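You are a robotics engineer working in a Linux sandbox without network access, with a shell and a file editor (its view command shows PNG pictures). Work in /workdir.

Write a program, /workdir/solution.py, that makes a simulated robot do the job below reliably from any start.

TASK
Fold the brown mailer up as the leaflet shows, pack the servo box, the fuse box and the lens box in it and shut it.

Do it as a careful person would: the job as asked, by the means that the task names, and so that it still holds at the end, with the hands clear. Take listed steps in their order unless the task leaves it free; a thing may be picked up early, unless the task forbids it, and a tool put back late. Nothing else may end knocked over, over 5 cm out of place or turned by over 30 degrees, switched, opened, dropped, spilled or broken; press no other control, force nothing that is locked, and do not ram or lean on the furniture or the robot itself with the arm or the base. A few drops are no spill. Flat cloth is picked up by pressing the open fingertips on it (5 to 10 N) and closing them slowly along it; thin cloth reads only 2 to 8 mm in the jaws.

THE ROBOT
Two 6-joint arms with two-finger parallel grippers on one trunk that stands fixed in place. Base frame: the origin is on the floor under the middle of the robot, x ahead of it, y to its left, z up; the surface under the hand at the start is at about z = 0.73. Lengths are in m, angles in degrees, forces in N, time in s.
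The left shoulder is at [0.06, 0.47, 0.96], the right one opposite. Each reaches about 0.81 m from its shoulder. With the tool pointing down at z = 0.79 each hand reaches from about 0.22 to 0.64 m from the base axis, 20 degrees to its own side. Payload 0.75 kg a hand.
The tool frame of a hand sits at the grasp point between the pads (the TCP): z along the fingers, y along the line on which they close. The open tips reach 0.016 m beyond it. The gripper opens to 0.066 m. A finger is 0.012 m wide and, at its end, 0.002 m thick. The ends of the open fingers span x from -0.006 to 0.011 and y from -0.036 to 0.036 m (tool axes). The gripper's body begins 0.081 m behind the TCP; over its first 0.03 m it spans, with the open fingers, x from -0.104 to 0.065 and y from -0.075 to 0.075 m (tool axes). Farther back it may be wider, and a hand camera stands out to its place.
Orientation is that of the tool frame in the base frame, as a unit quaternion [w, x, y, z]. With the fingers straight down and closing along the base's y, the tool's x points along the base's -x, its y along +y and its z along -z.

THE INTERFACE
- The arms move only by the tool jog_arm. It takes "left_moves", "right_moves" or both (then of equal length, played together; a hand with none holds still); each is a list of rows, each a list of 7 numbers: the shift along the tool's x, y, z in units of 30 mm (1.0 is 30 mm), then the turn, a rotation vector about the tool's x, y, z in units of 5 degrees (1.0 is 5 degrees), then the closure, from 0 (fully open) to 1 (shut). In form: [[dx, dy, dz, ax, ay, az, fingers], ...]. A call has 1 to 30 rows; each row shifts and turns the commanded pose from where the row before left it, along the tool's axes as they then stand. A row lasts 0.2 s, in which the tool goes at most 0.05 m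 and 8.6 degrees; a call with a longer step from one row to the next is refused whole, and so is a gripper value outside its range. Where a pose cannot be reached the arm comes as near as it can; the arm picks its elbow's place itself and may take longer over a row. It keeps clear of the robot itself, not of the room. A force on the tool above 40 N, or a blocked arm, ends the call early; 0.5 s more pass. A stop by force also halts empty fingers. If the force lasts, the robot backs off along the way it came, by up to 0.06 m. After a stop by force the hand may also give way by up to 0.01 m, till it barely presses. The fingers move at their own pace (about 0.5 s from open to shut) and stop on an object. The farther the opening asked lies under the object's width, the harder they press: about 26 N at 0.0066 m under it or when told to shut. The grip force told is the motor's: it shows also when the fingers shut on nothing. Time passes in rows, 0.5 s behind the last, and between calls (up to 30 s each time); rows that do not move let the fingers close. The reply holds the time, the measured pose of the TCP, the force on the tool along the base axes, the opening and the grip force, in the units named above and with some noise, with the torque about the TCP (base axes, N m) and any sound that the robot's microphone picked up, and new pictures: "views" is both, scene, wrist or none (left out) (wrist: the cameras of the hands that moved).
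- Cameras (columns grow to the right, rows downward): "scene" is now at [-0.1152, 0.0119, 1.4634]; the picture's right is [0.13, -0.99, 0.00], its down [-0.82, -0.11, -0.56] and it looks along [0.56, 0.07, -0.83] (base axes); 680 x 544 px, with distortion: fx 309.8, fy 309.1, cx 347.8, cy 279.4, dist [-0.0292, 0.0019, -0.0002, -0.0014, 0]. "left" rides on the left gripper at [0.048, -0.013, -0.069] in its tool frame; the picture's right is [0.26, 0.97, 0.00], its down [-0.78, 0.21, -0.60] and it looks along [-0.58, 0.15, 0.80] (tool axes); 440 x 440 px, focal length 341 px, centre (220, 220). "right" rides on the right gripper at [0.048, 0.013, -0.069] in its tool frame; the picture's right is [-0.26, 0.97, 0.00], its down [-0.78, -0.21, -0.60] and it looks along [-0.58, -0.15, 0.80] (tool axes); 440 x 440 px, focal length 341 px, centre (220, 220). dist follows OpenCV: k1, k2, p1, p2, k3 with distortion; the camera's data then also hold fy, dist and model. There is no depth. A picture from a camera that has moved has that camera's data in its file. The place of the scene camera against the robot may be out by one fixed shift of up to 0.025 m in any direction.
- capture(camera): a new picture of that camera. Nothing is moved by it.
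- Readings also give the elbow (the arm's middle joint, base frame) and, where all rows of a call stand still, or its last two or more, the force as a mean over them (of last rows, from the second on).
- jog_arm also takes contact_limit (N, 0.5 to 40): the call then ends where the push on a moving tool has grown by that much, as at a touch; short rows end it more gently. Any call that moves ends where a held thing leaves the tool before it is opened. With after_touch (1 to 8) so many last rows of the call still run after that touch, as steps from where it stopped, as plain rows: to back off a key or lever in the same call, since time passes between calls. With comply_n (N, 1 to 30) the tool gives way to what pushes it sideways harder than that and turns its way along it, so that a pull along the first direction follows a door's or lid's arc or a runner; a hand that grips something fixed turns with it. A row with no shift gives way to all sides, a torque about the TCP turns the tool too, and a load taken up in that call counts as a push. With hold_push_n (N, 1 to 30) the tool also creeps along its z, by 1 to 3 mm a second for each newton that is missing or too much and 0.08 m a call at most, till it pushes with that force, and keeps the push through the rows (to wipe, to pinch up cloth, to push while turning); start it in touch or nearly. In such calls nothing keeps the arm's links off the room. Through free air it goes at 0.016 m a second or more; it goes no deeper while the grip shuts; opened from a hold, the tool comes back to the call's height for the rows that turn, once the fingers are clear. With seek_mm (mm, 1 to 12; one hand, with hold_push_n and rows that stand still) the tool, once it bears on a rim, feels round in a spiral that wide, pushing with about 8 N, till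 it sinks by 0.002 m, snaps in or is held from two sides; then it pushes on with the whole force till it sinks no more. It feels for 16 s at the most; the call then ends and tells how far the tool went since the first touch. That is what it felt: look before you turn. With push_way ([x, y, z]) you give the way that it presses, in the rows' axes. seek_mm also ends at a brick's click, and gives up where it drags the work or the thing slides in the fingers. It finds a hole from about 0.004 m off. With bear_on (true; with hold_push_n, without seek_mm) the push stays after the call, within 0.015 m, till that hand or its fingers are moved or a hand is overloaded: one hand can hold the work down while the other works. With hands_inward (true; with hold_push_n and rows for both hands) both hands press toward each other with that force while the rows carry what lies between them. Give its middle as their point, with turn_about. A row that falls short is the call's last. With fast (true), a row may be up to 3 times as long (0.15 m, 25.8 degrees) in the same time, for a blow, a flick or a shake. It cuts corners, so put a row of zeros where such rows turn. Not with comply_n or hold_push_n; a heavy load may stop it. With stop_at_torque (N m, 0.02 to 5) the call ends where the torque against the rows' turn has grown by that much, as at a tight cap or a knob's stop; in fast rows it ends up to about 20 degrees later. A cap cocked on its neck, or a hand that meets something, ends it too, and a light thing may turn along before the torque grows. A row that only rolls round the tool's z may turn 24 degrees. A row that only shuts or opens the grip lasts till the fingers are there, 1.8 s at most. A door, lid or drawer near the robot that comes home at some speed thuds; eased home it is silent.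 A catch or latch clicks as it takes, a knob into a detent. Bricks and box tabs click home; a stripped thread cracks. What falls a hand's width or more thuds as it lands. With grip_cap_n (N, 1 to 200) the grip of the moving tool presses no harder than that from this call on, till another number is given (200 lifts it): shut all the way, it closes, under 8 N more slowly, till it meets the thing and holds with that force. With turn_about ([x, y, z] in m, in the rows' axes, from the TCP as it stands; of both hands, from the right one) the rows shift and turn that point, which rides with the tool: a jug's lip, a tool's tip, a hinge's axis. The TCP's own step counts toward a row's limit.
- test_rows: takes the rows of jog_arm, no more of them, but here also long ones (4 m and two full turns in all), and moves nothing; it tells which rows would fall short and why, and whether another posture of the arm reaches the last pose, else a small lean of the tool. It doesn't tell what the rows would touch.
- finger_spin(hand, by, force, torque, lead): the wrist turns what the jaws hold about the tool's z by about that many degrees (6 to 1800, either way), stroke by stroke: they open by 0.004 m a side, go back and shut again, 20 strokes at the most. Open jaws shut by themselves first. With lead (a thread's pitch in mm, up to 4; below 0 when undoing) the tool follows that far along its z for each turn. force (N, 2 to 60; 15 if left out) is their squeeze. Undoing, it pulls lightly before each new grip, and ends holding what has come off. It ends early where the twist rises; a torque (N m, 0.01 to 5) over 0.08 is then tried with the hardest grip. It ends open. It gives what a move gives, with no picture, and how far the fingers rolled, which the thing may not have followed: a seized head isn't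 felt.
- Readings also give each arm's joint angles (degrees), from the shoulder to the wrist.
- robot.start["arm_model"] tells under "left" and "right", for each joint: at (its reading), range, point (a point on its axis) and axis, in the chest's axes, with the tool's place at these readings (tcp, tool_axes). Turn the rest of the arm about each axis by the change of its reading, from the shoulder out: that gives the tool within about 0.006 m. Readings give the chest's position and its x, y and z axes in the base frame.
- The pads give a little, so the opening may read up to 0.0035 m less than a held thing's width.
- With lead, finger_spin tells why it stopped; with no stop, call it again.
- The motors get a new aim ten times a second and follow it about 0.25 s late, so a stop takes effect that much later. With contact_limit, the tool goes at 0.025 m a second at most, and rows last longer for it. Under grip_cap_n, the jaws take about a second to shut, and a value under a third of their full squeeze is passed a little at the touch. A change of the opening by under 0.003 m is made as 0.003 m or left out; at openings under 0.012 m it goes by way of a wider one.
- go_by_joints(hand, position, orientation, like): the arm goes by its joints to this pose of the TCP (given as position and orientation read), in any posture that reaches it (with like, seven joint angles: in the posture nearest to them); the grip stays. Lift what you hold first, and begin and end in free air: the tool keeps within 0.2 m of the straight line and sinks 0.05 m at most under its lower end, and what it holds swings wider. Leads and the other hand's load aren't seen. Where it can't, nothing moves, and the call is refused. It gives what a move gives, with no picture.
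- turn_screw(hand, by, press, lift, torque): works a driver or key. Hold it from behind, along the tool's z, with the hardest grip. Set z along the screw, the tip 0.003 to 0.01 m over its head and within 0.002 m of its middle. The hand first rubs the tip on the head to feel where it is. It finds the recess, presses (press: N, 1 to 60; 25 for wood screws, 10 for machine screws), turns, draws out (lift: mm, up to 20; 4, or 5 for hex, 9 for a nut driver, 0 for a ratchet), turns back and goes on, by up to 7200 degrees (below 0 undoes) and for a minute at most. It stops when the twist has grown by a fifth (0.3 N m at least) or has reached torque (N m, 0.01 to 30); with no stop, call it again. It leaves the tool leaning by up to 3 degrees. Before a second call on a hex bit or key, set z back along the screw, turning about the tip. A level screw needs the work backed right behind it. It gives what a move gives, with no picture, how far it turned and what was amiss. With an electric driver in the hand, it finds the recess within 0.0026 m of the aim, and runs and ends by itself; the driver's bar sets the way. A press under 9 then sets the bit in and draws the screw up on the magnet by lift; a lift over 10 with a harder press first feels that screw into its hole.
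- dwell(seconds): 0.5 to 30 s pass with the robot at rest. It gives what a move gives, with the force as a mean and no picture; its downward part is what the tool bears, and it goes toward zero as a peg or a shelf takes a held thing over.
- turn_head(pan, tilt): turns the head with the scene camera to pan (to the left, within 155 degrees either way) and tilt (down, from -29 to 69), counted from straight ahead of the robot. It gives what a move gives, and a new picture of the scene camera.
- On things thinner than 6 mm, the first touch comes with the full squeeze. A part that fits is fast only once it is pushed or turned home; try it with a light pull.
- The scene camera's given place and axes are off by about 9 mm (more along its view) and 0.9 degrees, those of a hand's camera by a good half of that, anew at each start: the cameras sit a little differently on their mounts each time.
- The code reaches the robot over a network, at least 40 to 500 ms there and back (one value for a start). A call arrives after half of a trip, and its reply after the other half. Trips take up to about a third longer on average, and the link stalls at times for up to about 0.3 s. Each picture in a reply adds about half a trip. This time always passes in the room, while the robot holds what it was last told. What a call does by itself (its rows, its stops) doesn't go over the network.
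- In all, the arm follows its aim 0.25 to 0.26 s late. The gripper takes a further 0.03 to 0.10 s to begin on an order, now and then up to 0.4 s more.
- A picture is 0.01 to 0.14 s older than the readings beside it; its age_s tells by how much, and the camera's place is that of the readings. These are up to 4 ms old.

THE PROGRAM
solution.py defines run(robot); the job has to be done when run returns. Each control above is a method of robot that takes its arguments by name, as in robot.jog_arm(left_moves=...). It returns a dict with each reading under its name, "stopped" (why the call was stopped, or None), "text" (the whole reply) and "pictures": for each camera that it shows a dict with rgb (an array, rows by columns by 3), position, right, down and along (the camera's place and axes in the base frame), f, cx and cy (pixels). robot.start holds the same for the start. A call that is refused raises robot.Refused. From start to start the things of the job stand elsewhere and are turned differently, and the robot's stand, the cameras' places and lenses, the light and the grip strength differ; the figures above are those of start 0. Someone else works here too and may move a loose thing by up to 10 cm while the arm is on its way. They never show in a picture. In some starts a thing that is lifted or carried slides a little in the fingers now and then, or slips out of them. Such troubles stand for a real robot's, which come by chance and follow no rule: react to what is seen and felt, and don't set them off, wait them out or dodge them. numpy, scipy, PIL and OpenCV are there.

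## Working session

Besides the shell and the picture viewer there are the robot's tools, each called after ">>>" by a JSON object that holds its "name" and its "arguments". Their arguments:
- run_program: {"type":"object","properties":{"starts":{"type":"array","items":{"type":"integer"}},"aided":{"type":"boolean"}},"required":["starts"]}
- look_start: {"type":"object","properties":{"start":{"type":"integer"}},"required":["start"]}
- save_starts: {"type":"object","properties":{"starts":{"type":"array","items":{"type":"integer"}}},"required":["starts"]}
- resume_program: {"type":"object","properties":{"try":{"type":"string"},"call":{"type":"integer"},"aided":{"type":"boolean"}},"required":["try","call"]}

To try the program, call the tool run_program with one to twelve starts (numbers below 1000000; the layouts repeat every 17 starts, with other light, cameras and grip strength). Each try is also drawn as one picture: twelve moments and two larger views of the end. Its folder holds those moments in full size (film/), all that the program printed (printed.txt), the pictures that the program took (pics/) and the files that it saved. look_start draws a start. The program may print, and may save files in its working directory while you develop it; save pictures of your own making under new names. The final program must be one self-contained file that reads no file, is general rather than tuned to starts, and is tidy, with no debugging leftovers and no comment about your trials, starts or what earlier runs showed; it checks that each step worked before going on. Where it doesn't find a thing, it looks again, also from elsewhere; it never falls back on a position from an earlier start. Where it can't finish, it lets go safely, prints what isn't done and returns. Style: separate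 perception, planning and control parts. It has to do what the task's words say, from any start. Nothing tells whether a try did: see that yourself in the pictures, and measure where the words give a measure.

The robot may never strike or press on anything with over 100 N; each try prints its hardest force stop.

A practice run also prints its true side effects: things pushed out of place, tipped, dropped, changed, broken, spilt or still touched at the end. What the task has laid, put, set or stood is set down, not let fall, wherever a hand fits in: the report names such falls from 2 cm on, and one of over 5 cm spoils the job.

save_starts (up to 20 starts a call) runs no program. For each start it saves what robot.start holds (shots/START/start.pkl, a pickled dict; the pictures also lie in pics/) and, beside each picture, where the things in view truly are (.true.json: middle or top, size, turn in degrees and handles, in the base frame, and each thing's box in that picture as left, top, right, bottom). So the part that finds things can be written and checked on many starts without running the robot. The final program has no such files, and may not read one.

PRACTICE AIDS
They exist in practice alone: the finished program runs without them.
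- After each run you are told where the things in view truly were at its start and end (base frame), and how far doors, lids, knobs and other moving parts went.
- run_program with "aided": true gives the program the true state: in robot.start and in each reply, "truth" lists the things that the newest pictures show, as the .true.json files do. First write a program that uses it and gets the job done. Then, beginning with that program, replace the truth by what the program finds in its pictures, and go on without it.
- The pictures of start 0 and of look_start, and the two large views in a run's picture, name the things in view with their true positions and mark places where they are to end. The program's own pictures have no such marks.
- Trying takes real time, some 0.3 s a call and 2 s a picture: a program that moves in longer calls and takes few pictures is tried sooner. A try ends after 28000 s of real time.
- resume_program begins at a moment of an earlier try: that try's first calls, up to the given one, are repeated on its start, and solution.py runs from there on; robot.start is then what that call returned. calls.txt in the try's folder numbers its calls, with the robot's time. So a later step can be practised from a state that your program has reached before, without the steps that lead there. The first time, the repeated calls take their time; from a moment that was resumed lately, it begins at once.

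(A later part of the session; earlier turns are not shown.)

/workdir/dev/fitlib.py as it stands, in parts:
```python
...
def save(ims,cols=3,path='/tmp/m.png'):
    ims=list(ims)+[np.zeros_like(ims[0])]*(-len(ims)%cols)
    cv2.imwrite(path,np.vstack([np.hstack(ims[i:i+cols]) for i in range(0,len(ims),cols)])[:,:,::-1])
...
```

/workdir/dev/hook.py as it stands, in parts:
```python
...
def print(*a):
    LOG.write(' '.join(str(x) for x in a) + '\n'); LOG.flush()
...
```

```bash
cd /workdir; f(){ n=$(grep -n 'lock the left wall' runs/$1/log.txt | head -1 | cut -d: -f1); tail -n +$n runs/$1/log.txt | grep -v -E 'travel|near' | head -$2 | sed -E 's/first_wall\///; s/fold_wall\///; s/ (rfe|rbe|ri)=[-0-9]+//g' | cut -c1-150; }; f 085_start2 52; echo; f 085_start5 56 | tail -36
```

```text
== 454 t=1117 lock the left wall M381,-20,-2 f=68 b=64 lfe=96 lbe=86 li=18
#457 LOOK stand_walls/hold_front/approach right 1.1s dP6.2,1.5,0.2 
#458 stand_walls/hold_front/approach r:-58,-42,70 e-0,-0,-0 F-4,-6,2 w52.9/0 | M381,-20,-2 f=68 b=64 lfe=96 lbe=86 li=18
#459 stand_walls/hold_front/land r:-58,-42,45 e-0,-0,-0 F1,1,3 w52.9/0 | M381,-20,-2 f=68 b=64 lfe=96 lbe=86 li=18
#460 stand_walls/hold_front/grip r:-58,-41,45 e0,1,-0 F1,2,3 w2.6/32 | M381,-20,-2 f=88 b=64 lfe=96 lbe=86 li=18
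#461 stand_walls/hold_front/press r:-58,-41,45 e0,1,-0 F1,2,7 w2.6/33 | M381,-20,-2 f=88 b=64 lfe=96 lbe=86 li=18
#462 stand_walls/hold_front/press r:-58,-41,45 e0,0,-0 F2,4,14 w2.6/32 | M381,-20,-2 f=88 b=64 lfe=96 lbe=86 li=18
#466 LOOK stand_walls/approach left 1.0s dP11.7,2.1,0.4 f=89~6 b=52~3(49)! l=-4~4(-1)! t=6~5(1)! lfe=95~5 lw=-2~5~5~5 rw=-1~5 unseen {'left'} 
While trying to lock the left wall: a move was cut short (stopped in row 7 (left hand): the force on the tool passed its limit at 48 N (the readings a
#468 let_go/grip l:188,60,111 e2,-2,7 F3,-2,-4 w10.0/0 | M381,-21,-2 f=90 b=38 l=-3 lfe=95 lw=-3
#469 let_go l:189,60,136 e3,-2,20 F-5,2,-4 w10.0/0 | M381,-21,-2 f=90 b=44 l=-2 lfe=95 lw=-3
#470 let_go/back_out l:188,104,175 e1,-1,17 F16,-8,-1 w10.0/0 | M381,-21,-2 f=90 b=53 l=-2 lfe=95 lw=-3
#472 let_go/jump | M380,-21,-2 f=90 b=53 l=-2 lfe=95 lbe=86
#473 let_go/grip r:-62,-42,46 e1,-1,1 F0,-1,-4 w12.6/0 | M381,-21,-2,t1 f=84 b=54 lfe=95 lbe=86
#474 let_go r:-60,-39,66 e2,2,9 F-1,-1,-5 w12.6/0 | M381,-21,-2,t5 f=81 b=54 lfe=95 lbe=86
#475 let_go/back_out r:-60,-66,119 e2,0,8 F3,5,-3 w12.6/0 | M381,-21,-2 f=80 b=56 lfe=95 lbe=86
#477 let_go/jump | M381,-21,-2 f=80 li=18
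#478 LOOK   1.0s dP9.7,1.7,0.5 f=78~6 l=-7~3 t=8~4 lfe=95~5 lw=-1~4~5 rw=1~4 
== 478 t=1171 lock the left wall M381,-21,-2 f=80 li=18
#481 LOOK stand_walls/hold_front/approach right 1.9s dP6.1,2.0,0.5 b=60~2(56)! l=-11~3(-2)! FALSE t=12~3 lfe=95~5 lw=-0~4 rw=1~4 
#482 stand_walls/hold_front/approach r:-59,-42,69 e-1,-0,-1 F-5,-5,2 w52.9/0 | M381,-21,-2 f=80 b=56 lfe=95 lbe=86
#483 stand_walls/hold_front/land r:-59,-42,44 e-2,0,-1 F-0,0,2 w52.9/0 | M381,-21,-2 f=80 b=56 lfe=95 lbe=86
#484 stand_walls/hold_front/grip r:-58,-43,43 e-1,-1,-2 F-0,1,2 w2.2/32 | M379,-22,-2 f=91 b=57 lfe=95 lbe=86
#485 stand_walls/hold_front/press r:-58,-43,43 e-1,-1,-2 F2,3,8 w2.2/32 | M379,-22,-2 f=91 b=57 lfe=95 lbe=86
#486 stand_walls/hold_front/press r:-59,-44,43 e-2,-1,-2 F2,3,14 w2.2/32 | M378,-22,-2 f=91 b=57 lfe=95 lbe=86
#489 LOOK stand_walls/approach left 0.6s dP9.0,3.1,0.3 f=88~4 t=10~3(1)! FALSE lfe=95~5 lw=-0~4 rw=2~4 unseen {'left'} 
#490 stand_walls/approach l:193,49,91 e3,-5,24 F-29,16,15 w0.0/22 | M378,-22,-2 f=90 b=57 lfe=95 lw=-2
#491 stand_walls l:78,57,135 e1,2,0 F11,-6,-2 w0.0/22 | M378,-22,-2 f=90 b=87 lfe=95 lbe=86 lw=-2
#492 stand_walls l:138,56,111 e-2,1,-1 F-12,7,0 w0.0/22 | M378,-22,-2 f=90 b=73 lfe=95 lbe=86 lw=-2
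#496 LOOK stand_walls/measure left 1.6s dP7.4,2.2,0.4 
#497 stand_walls r:-60,-43,43 e-2,-2,-2 F5,6,5 w2.2/32 | M378,-22,-1 f=88 b=73 lfe=95 lbe=86 lw=-2
#500 LOOK stand_walls/measure left 1.0s dP6.9,1.9,0.2 
#503 LOOK lift_wall/approach left 1.1s dP6.7,1.1,0.5 
#504 lift_wall/approach l:-8,234,7 e-4,0,-1 F-4,2,4 w40.0/0 | M377,-23,-1 f=87 b=73 lfe=95 li=18
#505 lift_wall l:-7,215,4 e-3,1,-2 F-5,3,4 w40.0/1 | M377,-23,-1 f=87 b=73 lfe=95 lbe=86 li=18
#506 lift_wall/push_wall l:-6,209,17 e-2,0,-1 F5,-0,-6 w40.0/0 | M377,-23,-1 f=87 b=73 lfe=95 lbe=86 lo=3 lt=3 li=23
#507 lift_wall/push_wall l:-7,200,33 e-2,1,-0 F-1,3,-5 w40.0/0 | M377,-23,-1 f=87 b=73 lfe=95 lbe=86 lo=6 lt=7 li=31
#508 lift_wall/push_wall l:-7,197,30 e4,3,1 F4,5,4 w40.0/0 | M377,-23,-1 f=87 b=73 lfe=95 lbe=86 lt=9 li=39
#509 lift_wall/push_wall l:-16,192,25 e4,3,2 F4,3,4 w40.0/0 | M377,-24,-1 f=87 b=73 lfe=95 lbe=86 lt=9 li=38
#510 lift_wall/push_wall l:-22,184,39 e-2,-0,2 F3,-0,-4 w40.0/0 | M377,-24,-1 f=87 b=73 lfe=95 lbe=86 lo=9 lt=10 li=38
#511 lift_wall/push_wall l:-26,177,50 e-6,-2,-0 F0,2,-6 w40.0/0 | M376,-24,-1 f=87 b=73 lfe=95 lbe=86 lo=17 lt=10 li=37
#512 lift_wall/push_wall l:-24,161,73 e-4,-2,0 F-1,3,-6 w40.0/0 | M376,-24,-1 f=87 b=72 lfe=95 lbe=86 lw=-2 lo=32 lt=10 li=36
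#513 lift_wall/push_wall l:-24,139,89 e-4,-1,-1 F-0,3,-5 w40.0/0 | M376,-24,-1 f=87 b=72 lfe=95 lbe=86 lw=-2 lo=47 lt=10 li=36
#514 lift_wall/push_wall l:-25,102,99 e-5,-0,-1 F-5,5,1 w40.0/0 | M376,-24,-1 f=87 b=72 lfe=95 lbe=86 lw=-2 lo=70 lt=9 li=34
#515 lift_wall/push_wall l:-24,65,92 e-4,1,-3 F-5,8,3 w40.0/0 | M376,-24,-1 f=87 b=72 lfe=95 lbe=91 lw=-2 lo=91 lt=11 li=36
#516 lift_wall/push_wall l:-24,90,103 e-4,-3,0 F6,-6,-4 w40.0/0 | M376,-24,-1 f=87 b=72 lfe=95 lbe=86 lw=-2 lo=82 lt=5 li=26
#517 lift_wall/push_wall l:-23,120,102 e-3,-3,0 F5,-5,-4 w40.0/0 | M376,-24,-1 f=87 b=72 lfe=95 lbe=86 lw=-2 lo=67 lt=4 li=24
#518 lift_wall/push_wall l:-21,146,93 e-1,-2,1 F4,-3,-0 w40.0/0 | M376,-24,-1 f=87 b=72 lfe=95 lbe=86 lw=-2 lo=54 lt=2 li=21
#519 lift_wall/push_wall l:-22,170,76 e-2,-1,1 F2,-2,3 w40.0/0 | M376,-24,-1 f=87 b=72 lfe=95 lbe=86 lw=-2 lo=45 li=20
#520 lift_wall/retire l:-21,198,124 e-1,-0,-0 F5,-4,-4 w40.0/0 | M376,-24,-1 f=87 b=72 lfe=95 lw=-2 lo=45 li=20
#523 LOOK lift_wall/measure left 4.2s dP6.6,0.7,0.2 li=17~2(20)! 
#527 LOOK roll_wall/approach left 0.8s dP7.0,0.9,0.6 lt=5~3(1)! li=17~3(20)! unseen {'left'} 

#428 lift_wall/push_wall l:-23,175,50 e-3,-4,-0 F2,0,-5 w40.0/0 | M382,-4,-3 f=88 b=79 lfe=96 lbe=92 lo=21 lt=9 li=33
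#429 lift_wall/push_wall l:-22,159,72 e-2,-3,-1 F-0,1,-5 w40.0/0 | M382,-4,-3 f=88 b=79 lfe=96 lbe=92 lo=36 lt=9 li=33
#430 lift_wall/push_wall l:-22,136,89 e-2,-4,-1 F0,2,-4 w40.0/0 | M382,-4,-3 f=88 b=79 lfe=96 lbe=92 lo=52 lt=9 li=33
#431 lift_wall/push_wall l:-22,99,97 e-2,-3,-3 F-5,6,3 w40.0/0 | M382,-4,-3 f=88 b=79 lfe=96 lbe=92 lo=74 lt=8 li=32
#432 lift_wall/push_wall l:-20,65,90 e-0,1,-4 F-6,7,3 w39.6/0 | M382,-4,-3 f=88 b=79 lfe=96 lbe=92 lo=91 lt=12 li=38
#433 lift_wall/push_wall l:-22,89,102 e-2,-4,-0 F5,-4,-3 w40.0/0 | M382,-4,-3 f=88 b=79 lfe=96 lbe=92 lo=83 lt=5 li=26
#434 lift_wall/push_wall l:-21,121,102 e-1,-2,1 F6,-4,-4 w40.0/0 | M382,-4,-3 f=88 b=79 lfe=96 lbe=92 lo=67 lt=4 li=24
#435 lift_wall/push_wall l:-21,145,93 e-1,-3,1 F2,-2,3 w40.0/0 | M382,-4,-3 f=88 b=79 lfe=96 lbe=92 lo=54 lt=2 li=22
#436 lift_wall/push_wall l:-20,170,74 e0,-1,-2 F0,-2,3 w40.0/0 | M382,-4,-3 f=88 b=79 lfe=96 lbe=92 lo=44 li=20
#437 lift_wall/retire l:-21,198,122 e-1,-0,-3 F5,-2,-3 w40.0/0 | M382,-4,-3 f=88 b=79 lfe=96 lo=44 li=20
#440 LOOK lift_wall/measure left 3.5s dP8.0,1.1,0.4 lt=3~3 
#443 LOOK roll_wall/approach left 0.9s dP8.0,1.1,0.6 lt=3~3 unseen {'left'} 
#444 roll_wall/approach l:-7,178,32 e-2,-2,-1 F-4,2,3 w33.7/0 | M382,-4,-3 f=88 b=79 lfe=96 lbe=92 lo=44 li=20
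#445 roll_wall/land l:-5,176,33 e-1,1,-4 F-2,2,-2 w33.7/0 | M382,-4,-3 f=88 b=79 lfe=96 lbe=92 lo=44 li=20
#446 roll_wall/push_wall l:-4,151,54 e-3,-8,2 F1,1,-4 w33.7/0 | M382,-4,-3 f=88 b=79 lfe=96 lbe=92 lo=62 lt=2 li=21
#447 roll_wall/push_wall l:-0,132,65 e-3,-8,2 F-4,5,2 w33.7/0 | M382,-4,-3 f=88 b=79 lfe=96 lbe=92 lo=73 lt=3 li=23
#448 roll_wall/push_wall l:3,116,68 e-3,-6,-0 F-4,6,2 w33.7/0 | M382,-4,-3 f=88 b=79 lfe=96 lbe=92 lo=86 lt=3 li=22
#449 roll_wall/push_wall l:7,107,69 e-2,-1,-2 F-5,9,5 w32.9/0 | M382,-4,-3 f=88 b=79 lfe=103 lbe=93 lo=91 lt=12 li=30
#450 roll_wall/push_wall l:8,103,68 e-1,-0,-3 F-4,9,8 w32.9/0 | M382,-4,-3 f=88 b=79 lfe=107 lbe=94 lo=91 lt=26 li=36
#451 roll_wall/push_wall l:8,100,63 e-1,1,-5 F-2,5,8 w33.7/0 | M382,-4,-3 f=88 b=79 lfe=107 lbe=94 lo=91 lt=50 li=37
#452 roll_wall/push_wall l:8,100,63 e-1,3,-3 F-4,5,10 w34.0/0 | M382,-4,-3 f=88 b=79 lfe=98 lbe=94 lo=91 lt=61 li=36
#453 roll_wall/push_wall l:8,99,61 e-0,4,-2 F-6,5,11 w33.7/0 | M382,-4,-3 f=88 b=80 lfe=97 lbe=96 lo=90 lt=73 li=36
#454 roll_wall/push_wall l:9,98,61 e1,4,-0 F-7,5,11 w33.7/0 | M382,-4,-3 f=88 b=80 lfe=97 lbe=98 lo=91 lt=73 li=36
#455 roll_wall/push_wall l:11,96,60 e3,3,3 F-7,5,10 w33.7/0 | M382,-4,-3 f=88 b=80 lfe=97 lbe=97 lo=91 lt=73 li=37
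#456 roll_wall/push_wall l:15,91,54 e7,2,4 F-4,5,8 w36.6/0 | M382,-4,-3 f=88 b=80 lfe=97 lbe=96 lo=91 lt=72 li=51
#457 roll_wall/push_wall l:14,88,43 e6,1,2 F-2,4,5 w36.6/1 | M382,-4,-3 f=88 b=81 lfe=95 lbe=89 lo=88 lt=74 li=62
#458 roll_wall/push_wall l:12,84,29 e4,1,1 F-2,4,4 w36.6/0 | M382,-4,-3 f=88 b=81 lfe=93 lbe=89 lo=88 lt=72 li=74
#459 roll_wall/push_wall l:11,83,14 e3,0,-0 F-3,5,4 w36.6/0 | M382,-4,-3 f=88 b=81 lfe=92 lbe=89 lo=88 lt=71 li=84
#460 pinch_wall l:11,83,13 e3,2,1 F-4,9,6 w28.9/3 | M382,-4,-3 f=88 b=81 lfe=92 lbe=90 lo=89 lt=70 li=88
#461 pinch_wall l:14,90,12 e6,5,0 F4,-4,-3 w8.5/24 | M383,-6,-4 f=89 b=82 lfe=90 lbe=90 lo=90 lt=69 li=111
#462 pinch_wall l:13,90,12 e5,0,0 F5,-7,-5 w8.5/23 | M383,-6,-4 f=89 b=82 lfe=90 lbe=90 lo=90 lt=68 li=112
#463 pinch_wall/press l:13,91,13 e5,1,1 F1,-1,8 w8.5/23 | M382,-6,-4 f=89 b=82 lfe=90 lbe=90 lo=90 lt=68 li=112
#464 pinch_wall/press l:13,91,13 e5,1,1 F2,2,14 w8.5/23 | M382,-5,-4 f=89 b=82 lfe=90 lbe=90 lo=90 lt=68 li=112
#471 LOOK hold_back/approach right 10.0s dP7.1,2.3,0.5 lo=80~10(90)! lt=70~15 li=80~15(111)! 
#472 hold_back/approach r:21,-90,71 e-3,0,-0 F0,2,2 w29.6/0 | M383,-6,-3 f=88 b=82 lo=90 lt=70 li=110
#473 hold_back/land r:26,-90,35 e-1,-1,-1 F-4,-6,3 w29.6/0 | M383,-6,-3 f=88 b=82 lo=90 lt=70 li=110
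```

```bash
cd /workdir; grep -B5 -m1 'While trying to lock' runs/084_start8/log.txt | cut -c1-220; n=$(grep -B1 -m1 'While trying to lock' runs/084_start8/log.txt | head -1 | cut -d' ' -f1 | tr -d '#'); dev/T 084_start8 $n | cut -c1-500; echo;  f(){ n=$(grep -n 'lock the left wall' runs/$1/log.txt | head -1 | cut -d: -f1); tail -n +$n runs/$1/log.txt | grep -E 'stand_walls |stand_walls/approach |pinch_wall |lock_wall |hold_back |While|^==' | sed -E 's/first_wall\///; s/fold_wall\///; s/ (rfe|rbe|ri)=[-0-9]+//g' | cut -c1-130; }; f 085_start11 | head -30
```

```text
#427 stand_walls/hold_front/press r:-62,-40,44 e-4,1,-1 F1,2,14 w2.9/21 | M384,15,0 f=86 b=62 lfe=92 lbe=86 li=25 rfe=93
#428 approach/travel/retire l:0,183,80 e-1,-0,4 F6,-3,-4 w65.9/0 | M384,15,0 f=85 b=62 lfe=92 lbe=86 li=25 rfe=93
#429 stand_walls/approach/travel l:176,66,174 e-5,-3,2 F-27,11,1 w0.0/14 | M384,15,0 f=86 b=61 lfe=92 rfe=93 ri=21
#431 LOOK first_wall/stand_walls/approach left 1.1s dP1.1,0.9,0.1 f=89~4(86)! b=63~1(61)! unseen {'left'} 
#432 first_wall/stand_walls/approach l:177,63,177 e-11,8,44 F-0,0,5 w0.0/0 | M383,15,0 f=87 b=61 lfe=92 rfe=93 ri=21 !! stopped in row 3 (left hand): the force on the tool passed its limit at 46 N (the readings are from 
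While trying to lock the left wall: a move was cut short (stopped in row 3 (left hand): the force on the tool passed its limit at 46 N (the readings are from after the stop); the commanded pose is now the measured one).
432 ["left joints allow a turn about the tool's z of: [180.0, -160.0]", 'stops so far: 1, the hardest at 46 N', 'stopped in row 3 (left hand): the force on the tool passed its limit at 46 N (the readings are from after the stop); the commanded pose is now the measured one'] [25.3, 49.8, 0.0, 48.9, 44.6, 67.9, 11.2] [54.5, 34.8, 0.0, 97.4, 27.1, 30.0, 118.4]

== 458 t=1026 lock the left wall M390,63,-2 f=68 b=65 lfe=95 lbe=87 li=24
#470 LOOK stand_walls/approach left 1.0s dP4.9,-2.4,-0.9 f=88~6 b=55~3(51)! l=-3~4 t=-0~5 lfe=95~5 lw=-6~4(-2)!~5~5 rw=-1~5 unseen
While trying to lock the left wall: a move was cut short (stopped in row 5 (left hand): the force on the tool passed its limit at 
== 482 t=1075 lock the left wall M391,64,-2 f=81 b=59 lfe=95 lbe=87 lw=-2 li=24
#493 LOOK stand_walls/approach left 0.5s dP3.3,-1.7,-0.3 f=88~4 b=64~1(60)! l=-5~2(-1)! t=-0~4 lfe=95~5 lw=-6~2(-2)! rw=-2~4 unsee
#494 stand_walls/approach l:187,62,100 e4,7,26 F-8,3,6 w0.0/0 | M387,63,-1 f=89 b=60 lfe=95 lw=-2 !! stopped in row 3 (left hand):
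While trying to lock the left wall: a move was cut short (stopped in row 3 (left hand): the force on the tool passed its limit at 
== 505 t=1120 lock the left wall M387,63,-1 f=81 b=61 lfe=95 lbe=87 lw=-2 li=24
#516 LOOK stand_walls/approach left 0.6s dP0.7,-2.2,-0.3 f=88~4 b=66~1(62)! l=-4~2(-1)! t=-0~4 lfe=95~5 lw=-7~2(-2)! rw=-3~3 unsee
#517 stand_walls/approach l:174,56,91 e2,1,4 F-10,5,4 w0.0/22 | M386,62,-1 f=90 b=62 lfe=95 lbe=87 lw=-2
#518 stand_walls l:79,56,135 e-0,1,1 F9,-2,-3 w0.0/22 | M386,62,-1 f=90 b=88 lfe=95 lbe=87 lw=-2
#519 stand_walls l:141,56,111 e-1,1,0 F-9,4,1 w0.0/22 | M386,62,-1 f=90 b=76 lfe=95 lbe=87
#567 pinch_wall l:10,81,16 e2,0,4 F-5,7,8 w29.5/17 | M386,60,-1 f=90 b=77 lfe=93 lbe=89 lo=89 lt=46 li=109
#568 pinch_wall l:11,90,16 e3,5,4 F1,0,-4 w9.5/29 | M386,60,-1 f=90 b=78 lfe=90 lbe=90 lo=90 lt=53 li=124
#569 pinch_wall l:11,91,16 e3,1,4 F6,-6,-4 w8.5/25 | M386,60,-1 f=90 b=79 lfe=90 lbe=90 lo=90 lt=56 li=123
#582 hold_back r:25,-91,35 e5,-1,3 F5,5,7 w1.9/32 | M388,61,1 f=90 b=82 lo=90 lt=61 li=119
#583 lock_wall l:11,91,15 e1,2,3 F2,-3,22 w8.3/24 | M388,61,0 f=90 b=82 lo=90 lt=61 li=119
#584 lock_wall l:11,91,15 e1,2,3 F2,-0,28 w8.3/25 | M387,61,0 f=90 b=82 lo=90 lt=62 li=118
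#585 lock_wall l:10,91,15 e1,2,3 F-2,4,2 w8.3/24 | M387,61,1 f=90 b=83 lo=90 lt=62 li=117
#588 lock_wall l:-0,91,75 e0,3,-1 F-4,5,1 w4.3/0 | M385,60,1 f=81 b=84 lo=52 lt=35 li=71
#594 lock_wall l:-1,88,81 e-1,2,2 F-0,0,-5 w4.3/0 | M385,61,1 f=81 b=85 lo=52 lt=35 li=71
While trying to lock the left wall: the wall's tabs have not caught.
== 613 t=1370 lock the left wall M385,62,0 f=81 lfe=86 lo=52 lt=35 li=71
#624 LOOK stand_walls/approach left 0.7s dP-0.3,-1.3,-0.1 f=88~4 b=72~1(69)! t=-3~2(0)!~1(92)! unseen {'left'} 
#627 LOOK stand_walls/approach left 0.7s dP0.0,-1.7,-0.1 f=88~4 t=-3~2(0)!~1(92)! unseen {'left'} 
#628 stand_walls/approach l:145,54,110 e-1,-1,1 F-8,4,2 w0.0/24 | M384,59,0 f=90 b=69 li=70
#629 stand_walls l:70,56,137 e1,1,1 F9,-4,-3 w0.0/24 | M384,59,0 f=90 b=91 lo=51 li=70
#630 stand_walls l:131,55,119 e-1,0,1 F-9,3,0 w0.0/24 | M384,58,0 f=90 b=76 li=70
While trying to lock the left wall: a move was cut short (stopped in row 4 (left hand): the force on the tool passed its limit at 
```

```bash
cd /workdir; g(){ dev/L $1 $2 $3 260 | grep -E 'roll_wall|pinch_wall |hold_back |lock_wall |While' | sed -E 's/first_wall\///; s/fold_wall\///; s/roll_wall\///; s/push_wall//; s/ (rfe|rbe|ri|lw)=[-0-9]+//g; s/ w[0-9.]+\/[0-9] / /; s/\| M[-0-9,t]+//' | cut -c1-110; }; g 085_start11 548 567; echo; g 085_start2 527 552; echo; g 085_start9 400 560 | head -28
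```

```text
#548 approach/travel l:-8,203,90 e0,0,0 F-4,2,2  f=90 b=76 lfe=95 lo=42 li=27
#550 LOOK approach left 0.8s dP0.9,-3.7,0.3 
#551 approach l:-5,184,36 e-0,1,2 F-5,2,3  f=90 b=76 lfe=95 lbe=87 lo=42 li=27
#552 land l:-3,175,37 e1,0,1 F-2,2,-1  f=90 b=76 lfe=95 lbe=87 lo=43 li=27
#553  l:-4,153,55 e-4,-7,2 F1,1,-3  f=90 b=76 lfe=95 lbe=87 lo=58 lt=2 li=28
#554  l:2,133,66 e-2,-7,3 F-2,4,-1  f=90 b=76 lfe=95 lbe=87 lo=72 lt=3 li=30
#555  l:3,120,68 e-3,-3,0 F-4,5,2  f=90 b=76 lfe=95 lbe=87 lo=82 lt=3 li=29
#556  l:6,108,70 e-3,-0,-1 F-4,8,3  f=90 b=76 lfe=95 lbe=91 lo=91 lt=7 li=33
#557  l:6,105,69 e-3,1,-2 F-4,8,6  f=90 b=76 lfe=100 lbe=92 lo=91 lt=14 li=44
#558  l:6,102,66 e-3,3,-2 F-3,6,9  f=90 b=76 lfe=102 lbe=92 lo=91 lt=26 li=52
#559  l:6,100,64 e-3,4,-2 F-5,3,11  f=90 b=76 lfe=101 lbe=94 lo=91 lt=45 li=51
#560  l:6,100,62 e-2,5,-1 F-6,2,10  f=90 b=76 lfe=95 lbe=96 lo=90 lt=58 li=50
#561  l:8,98,61 e-0,4,1 F-7,4,11  f=90 b=76 lfe=95 lbe=97 lo=90 lt=61 li=49
#562  l:9,97,61 e1,3,4 F-7,5,11  f=90 b=76 lfe=95 lbe=97 lo=91 lt=61 li=50
#563  l:13,92,54 e5,2,5 F-2,3,9  f=90 b=76 lfe=95 lbe=96 lo=90 lt=57 li=67
#564  l:11,87,43 e3,0,2 F-3,3,5  f=90 b=76 lfe=95 lbe=89 lo=88 lt=54 li=82
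#565  l:10,82,32 e2,-1,4 F-2,2,6  f=90 b=76 lfe=95 lbe=89 lo=88 lt=52 li=92
#566  l:9,78,17 e1,-4,3 F-1,1,6  f=90 b=77 lfe=95 lbe=89 lo=89 lt=48 li=100
#567 pinch_wall l:10,81,16 e2,0,4 F-5,7,8 w29.5/17  f=90 b=77 lfe=93 lbe=89 lo=89 lt=46 li=109

#527 LOOK approach left 0.8s dP7.0,0.9,0.6 lt=5~3(1)! li=17~3(20)! unseen {'left'} 
#528 approach l:-8,181,34 e-2,1,-1 F-5,4,4  f=87 b=72 lfe=95 lbe=86 lo=45 li=20
#529 land l:-6,172,36 e-3,2,-2 F-5,4,3  f=87 b=72 lfe=95 lbe=86 lo=45 li=20
#530  l:-6,152,54 e-5,-6,1 F-1,2,-5  f=87 b=72 lfe=95 lbe=86 lo=61 lt=2 li=21
#531  l:-2,134,64 e-5,-6,0 F-4,8,1  f=87 b=72 lfe=95 lbe=86 lo=72 lt=3 li=24
#532  l:2,119,68 e-4,-4,-1 F-4,7,3  f=87 b=72 lfe=95 lbe=87 lo=83 lt=3 li=22
#533  l:6,107,70 e-3,-0,-1 F-6,12,5  f=87 b=72 lfe=96 lbe=91 lo=91 lt=9 li=26
#534  l:6,103,69 e-3,0,-2 F-4,10,8  f=87 b=72 lfe=108 lbe=93 lo=91 lt=20 li=34
#535  l:6,100,66 e-3,1,-2 F-2,6,9  f=87 b=72 lfe=107 lbe=96 lo=91 lt=43 li=36
#536  l:5,99,64 e-3,2,-2 F-6,6,11  f=87 b=72 lfe=98 lbe=99 lo=91 lt=57 li=36
#537  l:5,99,64 e-3,4,1 F-7,7,13  f=87 b=73 lfe=96 lbe=100 lo=91 lt=61 li=33
#538  l:5,98,64 e-3,4,4 F-12,10,16  f=87 b=73 lfe=108 lbe=101 lo=91 lt=61 li=33
#539  l:6,97,64 e-2,3,7 F-9,11,17  f=87 b=73 lfe=117 lbe=102 lo=91 lt=61 li=32
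#540  l:11,90,63 e3,1,13 F-7,8,19  f=87 b=74 lfe=146 lbe=103 lo=92 lt=57 li=44
#541  l:14,85,60 e6,-2,19 F-8,10,21  f=87 b=74 lfe=146 lbe=103 lo=92 lt=57 li=46
#542  l:18,77,57 e10,-6,29 F-8,13,27  f=87 b=74 lfe=145 lbe=102 lo=92 lt=57 li=46
#543  l:21,72,56 e12,-10,42 F1,-1,2  f=86 b=74 lfe=145 lbe=102 lo=92 lt=57 li=46 !! stopped in row 5 (left han
While trying to lock the left wall: a move was cut short (stopped in row 5 (left hand): the force on the tool 

While trying to lock the left wall: a move was cut short (stopped in row 6 (left hand): the force on the tool 
#491 approach/travel l:-11,203,88 e-2,1,0 F1,0,3  f=90 b=79 lfe=95 lbe=84 lo=42 li=23
#493 LOOK approach left 0.9s dP2.7,-2.1,-0.1 
#494 approach l:-9,183,33 e-3,1,0 F-4,3,3  f=90 b=79 lfe=95 lbe=84 lo=42 li=23
#495 land l:-5,175,35 e-3,1,-0 F-6,4,2  f=90 b=79 lfe=95 lbe=84 lo=42 li=23
#496  l:-7,154,54 e-5,-6,2 F-0,2,-5  f=90 b=79 lfe=95 lbe=84 lo=59 lt=2 li=24
#497  l:-2,135,65 e-5,-5,2 F-4,7,2  f=90 b=79 lfe=95 lbe=84 lo=69 lt=3 li=27
#498  l:1,119,68 e-5,-4,0 F-4,7,1  f=90 b=78 lfe=95 lbe=88 lo=83 lt=3 li=26
#499  l:5,107,70 e-4,-1,-1 F-3,7,4  f=90 b=78 lfe=95 lbe=91 lo=91 lt=8 li=30
#500  l:5,104,69 e-4,1,-1 F-5,10,6  f=90 b=78 lfe=100 lbe=92 lo=91 lt=14 li=41
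#501  l:5,101,65 e-4,2,-3 F-3,7,10  f=90 b=78 lfe=101 lbe=92 lo=91 lt=35 li=47
#502  l:5,100,64 e-4,3,-2 F-4,4,8  f=90 b=78 lfe=98 lbe=94 lo=91 lt=50 li=44
#503  l:4,101,61 e-4,5,-2 F-6,5,10  f=90 b=79 lfe=95 lbe=93 lo=89 lt=68 li=43
#504  l:5,99,61 e-3,5,0 F-6,6,10  f=90 b=79 lfe=95 lbe=94 lo=89 lt=70 li=43
#505  l:7,97,60 e-1,3,3 F-5,6,10  f=90 b=79 lfe=95 lbe=96 lo=90 lt=70 li=43
#506  l:10,92,54 e2,2,5 F-4,6,9  f=90 b=79 lfe=96 lbe=96 lo=91 lt=69 li=54
#507  l:10,88,43 e2,1,3 F-3,4,5  f=90 b=80 lfe=95 lbe=89 lo=88 lt=69 li=68
#508  l:10,84,30 e2,1,2 F-3,6,4  f=90 b=80 lfe=95 lbe=89 lo=88 lt=67 li=80
#509  l:9,83,15 e1,0,2 F-3,3,4  f=90 b=80 lfe=93 lbe=89 lo=88 lt=64 li=90
#510 pinch_wall l:10,83,15 e2,2,2 F2,-1,1  f=90 b=80 lfe=92 lbe=89 lo=89 lt=64 li=97 !! stopped in row 1 (left
#513 pinch_wall l:13,89,14 e5,5,2 F3,-4,-4 w8.3/33  f=90 b=81 lfe=90 lbe=90 lo=90 lt=66 li=114
#514 pinch_wall l:12,90,14 e4,-0,2 F6,-9,-6 w8.2/33  f=90 b=82 lfe=90 lbe=90 lo=90 lt=64 li=116
#527 hold_back r:21,-90,33 e2,-1,2 F-1,-3,14 w1.9/33  f=90 b=84 lo=90 lt=64 li=116
#528 lock_wall l:10,91,14 e2,2,2 F1,1,22 w8.2/32  f=90 b=84 lo=90 lt=64 li=115
#529 lock_wall l:10,91,14 e3,3,2 F4,-5,29 w8.2/33  f=90 b=85 lo=90 lt=65 li=115
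#530 lock_wall l:10,91,14 e2,2,2 F-0,1,0 w8.2/33  f=90 b=85 lo=90 lt=65 li=115
#533 lock_wall l:1,91,75 e1,2,-1 F-5,7,1  f=80 b=88 lo=51 lt=39 li=69
#539 lock_wall l:-3,85,80 e-2,-1,1 F1,0,-5  f=80 b=88 lo=51 lt=39 li=69
```

```bash
cd /workdir; sed -n '/^def make_panels/,/^PANELS/p' src/b_model.py; ls runs/085_start2/pics | awk -F_ '$1>=540 && $1<=556' | tr '\n' ' '; ls runs/085_start5/pics | awk -F_ '$1>=464 && $1<=472' | tr '\n' ' '
```

```text
def make_panels():
    panels = {
        "floor": Panel(None, (0, 0), (1, 0), mirrored([(-56.5, 93), (56.5, 93)])),
        "front": Panel("floor", (-56.5, 0), (-1, 0),
                       mirrored([(-106, 4), (-110, 9.5), (-115.7, 11.5), (-115.7, 89.7), (-56.5, 89.7)])),
        "back": Panel("floor", (56.5, 0), (1, 0), mirrored([(56.5, 89.7), (115.8, 89.7)])),
        "lid": Panel("back", (115.8, 0), (1, 0), mirrored([(115.8, 82), (225.5, 82)])),
        "tuck": Panel("lid", (225.5, 0), (1, 0),
                      mirrored([(225.5, 78), (260.3, 78), (269, 74.7), (275.3, 68.7), (279.3, 60)])),
    }
    ear = [(60.4, 89.7), (60.4, 137), (64.5, 141.5), (98.6, 141.5), (112.3, 116.6), (114.6, 89.7)]
    wing = [(118.8, 82), (121.7, 95), (128.3, 104.8), (137.6, 114), (147.9, 122), (165.5, 132.4),
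            (202.4, 132.4), (220.3, 82)]
    inner = [(-54, 159), (-51.3, 216), (-41, 216), (-39, 219), (-20, 219), (-18, 216)]
    inner += [(-u, v) for u, v in reversed(inner)]
    for side, s in SIDE.items():
        for name, parent, v, outline in (
                ("front ear", "front", 89.7, [(-u, v) for u, v in ear]),
                ("back ear", "back", 89.7, ear),
                ("wing", "lid", 82, wing),
                ("outer", "floor", 93, [(-58, 93), (-58, 152.3), (58, 152.3), (58, 93)]),
                ("top", side + " outer", 152.3, [(-54.3, 152.3), (-54, 159), (54, 159), (54.3, 152.3)]),
                ("inner", side + " top", 159, inner)):
            panels[f"{side} {name}"] = Panel(parent, (0, s * v), (0, s), [(a, s * b) for a, b in outline])
    return panels


PANELS = make_panels()
552_scene.json 552_scene.png 553_left.json 553_left.png 556_scene.json 556_scene.png 464_left.json 464_left.png 466_scene.json 466_scene.png 467_left.json 467_left.png 
```

```bash
cd /workdir; ls runs/085_start11/pics | awk -F_ '$1>=560 && $1<=590' | grep png | tr '\n' ' '; python3 - <<'EOF'
from PIL import Image
import glob
fs=[f for f in sorted(glob.glob('/workdir/runs/085_start11/pics/*.png')) if 566<=int(f.split('/')[-1][:3])<=584 and 'scene' not in f]
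fs+=['/workdir/runs/085_start2/pics/553_left.png']
print(fs)
ims=[Image.open(f).resize((560,560)) for f in fs[:3]]
W=Image.new('RGB',(560*len(ims),560))
for i,m in enumerate(ims): W.paste(m,(560*i,0))
W.save('/tmp/m.png')
EOF
```

```text
572_scene.png 573_left.png 576_scene.png 577_left.png ['/workdir/runs/085_start11/pics/573_left.png', '/workdir/runs/085_start11/pics/577_left.png', '/workdir/runs/085_start2/pics/553_left.png']
```

View /tmp/m.png

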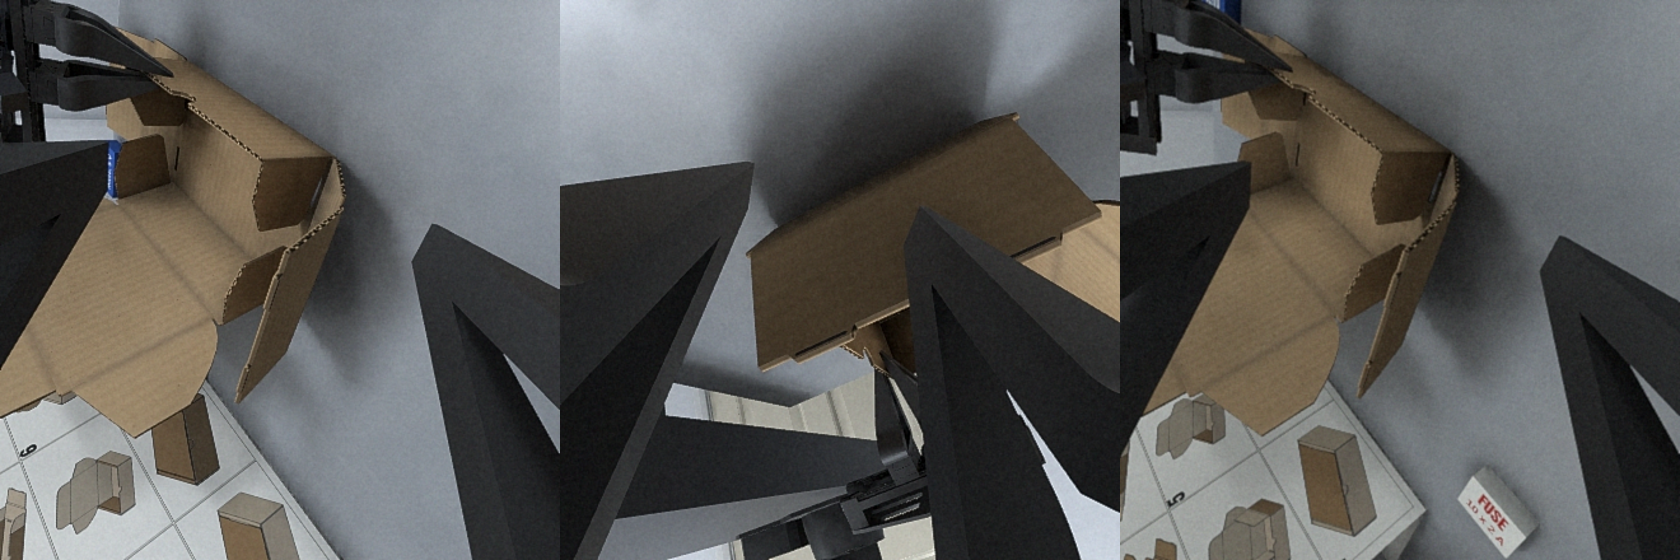

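```bash
cd /workdir; sed -n '/^FINGER = /,/^FINGER_POINTS/p;/^def both_fingers/,/^def shifted/p' src/a_geom.py; dev/L 085_start7 395 470 170 | grep -E 'LOOK|While|^==|hold_front/(grip|land)|stand_walls ' | head -24
```

```text
FINGER = np.vstack([box_corners((x0, y0, z), (x1, y1, z))[::2] for z, x0, x1, y0, y1 in (
    (17, -4, 7.5, 0, 1.5), (-33, -19, 23, 5, 25), (-52, -26, 32, 7, 28), (-72, -17, 20, 8, 28))])
HAND_BODY = [box_corners((-20, -75, -95), (22, 75, -71)), box_corners((-42, -22, -130), (32, 22, -92)),
             box_corners((-36, -36, -215), (36, 36, -130)), box_corners((-104, -24, -134), (-42, 24, -92)),
             box_corners((43, -25, -89), (65, 25, -68))]
FINGER_POINTS = surface_points(FINGER, 3 * MM)
def both_fingers(points, opening):
    return [(points + Y * opening / 2) * (1, s, 1) for s in (1, -1)]


Pose = namedtuple("Pose", "position axes grip")


def grip_for(millimetres):
    """The closure that leaves the jaws this far open."""
    return float(np.clip(1 - millimetres * MM / FULL_OPENING, 0, 1))


def at_tip(point, axes, grip=1.0, finger=0):
    """The pose that puts a fingertip at a point; finger is +1 or -1 along the tool's y, 0 for between."""
    return Pose(point - axes @ (TIP + Y * finger * FULL_OPENING / 2 * (1 - grip)), axes, grip)


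def shifted(pose, by):
#402 LOOK turn_ear/keep_in_place/tow left,right 1.0s dP3.9,2.8,0.2 lw=4~2(1)! li=11~2(15)! 
#405 LOOK anchor/bear_on/approach right 0.7s dP4.2,2.6,0.1 li=11~2(15)! 
#413 LOOK turn_ear/bend/approach left 1.2s dP3.1,2.9,0.4 lw=4~1(1)! ri=18~4 
#423 LOOK turn_ear/measure left 2.3s dP5.7,2.3,0.1 ri=18~4 
#426 LOOK turn_ear/measure left 2.8s dP6.1,3.1,0.2 
== 426 t=955 fold the left front ear part M378,-67,0 f=63 b=63 lbe=87 rfe=94 rbe=86 ri=18
#429 LOOK turn_ear/bend/approach left 1.0s dP6.1,2.8,0.0 
#438 LOOK turn_ear/measure left 2.9s dP5.9,3.6,0.5 li=13~1(15)! 
#441 LOOK turn_ear/measure left 6.0s dP5.2,3.2,0.6 missed ['t']
== 441 t=1000 STEP fold and lock the side walls M378,-67,0 f=62 b=63 lfe=93 rfe=94 rbe=86 ri=18
== 441 t=1000 lock the right wall M378,-67,0 f=62 b=63 lfe=93 rfe=94 rbe=86 ri=18
#444 LOOK stand_walls/hold_front/approach left 1.1s dP5.1,2.4,0.5 
#446 stand_walls/hold_front/land l:-60,39,48 e-2,-2,3 F-4,7,3 w52.8/0 | M378,-67,0 f=55 b=63 lfe=93 rfe=94 rbe=86 ri=18
#447 stand_walls/hold_front/grip l:-60,39,47 e-2,-2,2 F-4,5,2 w0.0/21 | M378,-67,0 f=59 b=63 lfe=93 rfe=94 rbe=86 ri=18
#454 LOOK first_wall/stand_walls/approach right 0.8s dP5.4,2.0,0.3 f=86~4(56)! FALSE lfe=93~1(76)! FALSE unseen {'right'} 
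#456 first_wall/stand_walls r:67,-57,134 e-2,-2,-2 F9,4,-2 w0.0/22 | M361,-61,-4 f=59 b=85 lfe=76 li=15 rfe=94 rbe=86
#457 first_wall/stand_walls r:130,-56,115 e-2,-1,-3 F-9,-4,1 w0.0/22 | M361,-61,-4 f=59 b=80 lfe=76 li=15 rfe=94 rbe=86
#461 LOOK first_wall/stand_walls/measure right 1.5s dP4.2,4.0,0.2 lfe=76~5 rw=1~4 ri=20~5 
#462 first_wall/stand_walls l:-25,44,9 e-1,13,-23 F-8,8,4 w0.0/22 | M362,-61,-4,t5 f=59 b=67 lfe=76 lbe=92 li=15 rfe=94
#465 LOOK first_wall/stand_walls/measure right 2.8s dP4.9,1.4,0.0 f=62~1(59)! l=5~2(0)! t=5~5 lfe=68~6(76)! lbe=86~5(91)! rfe=100~1(94)! FALSE rw=-6~4(2)! 
While trying to lock the right wall: the left arm cannot reach [ 0.4 -0.   0.8].
```

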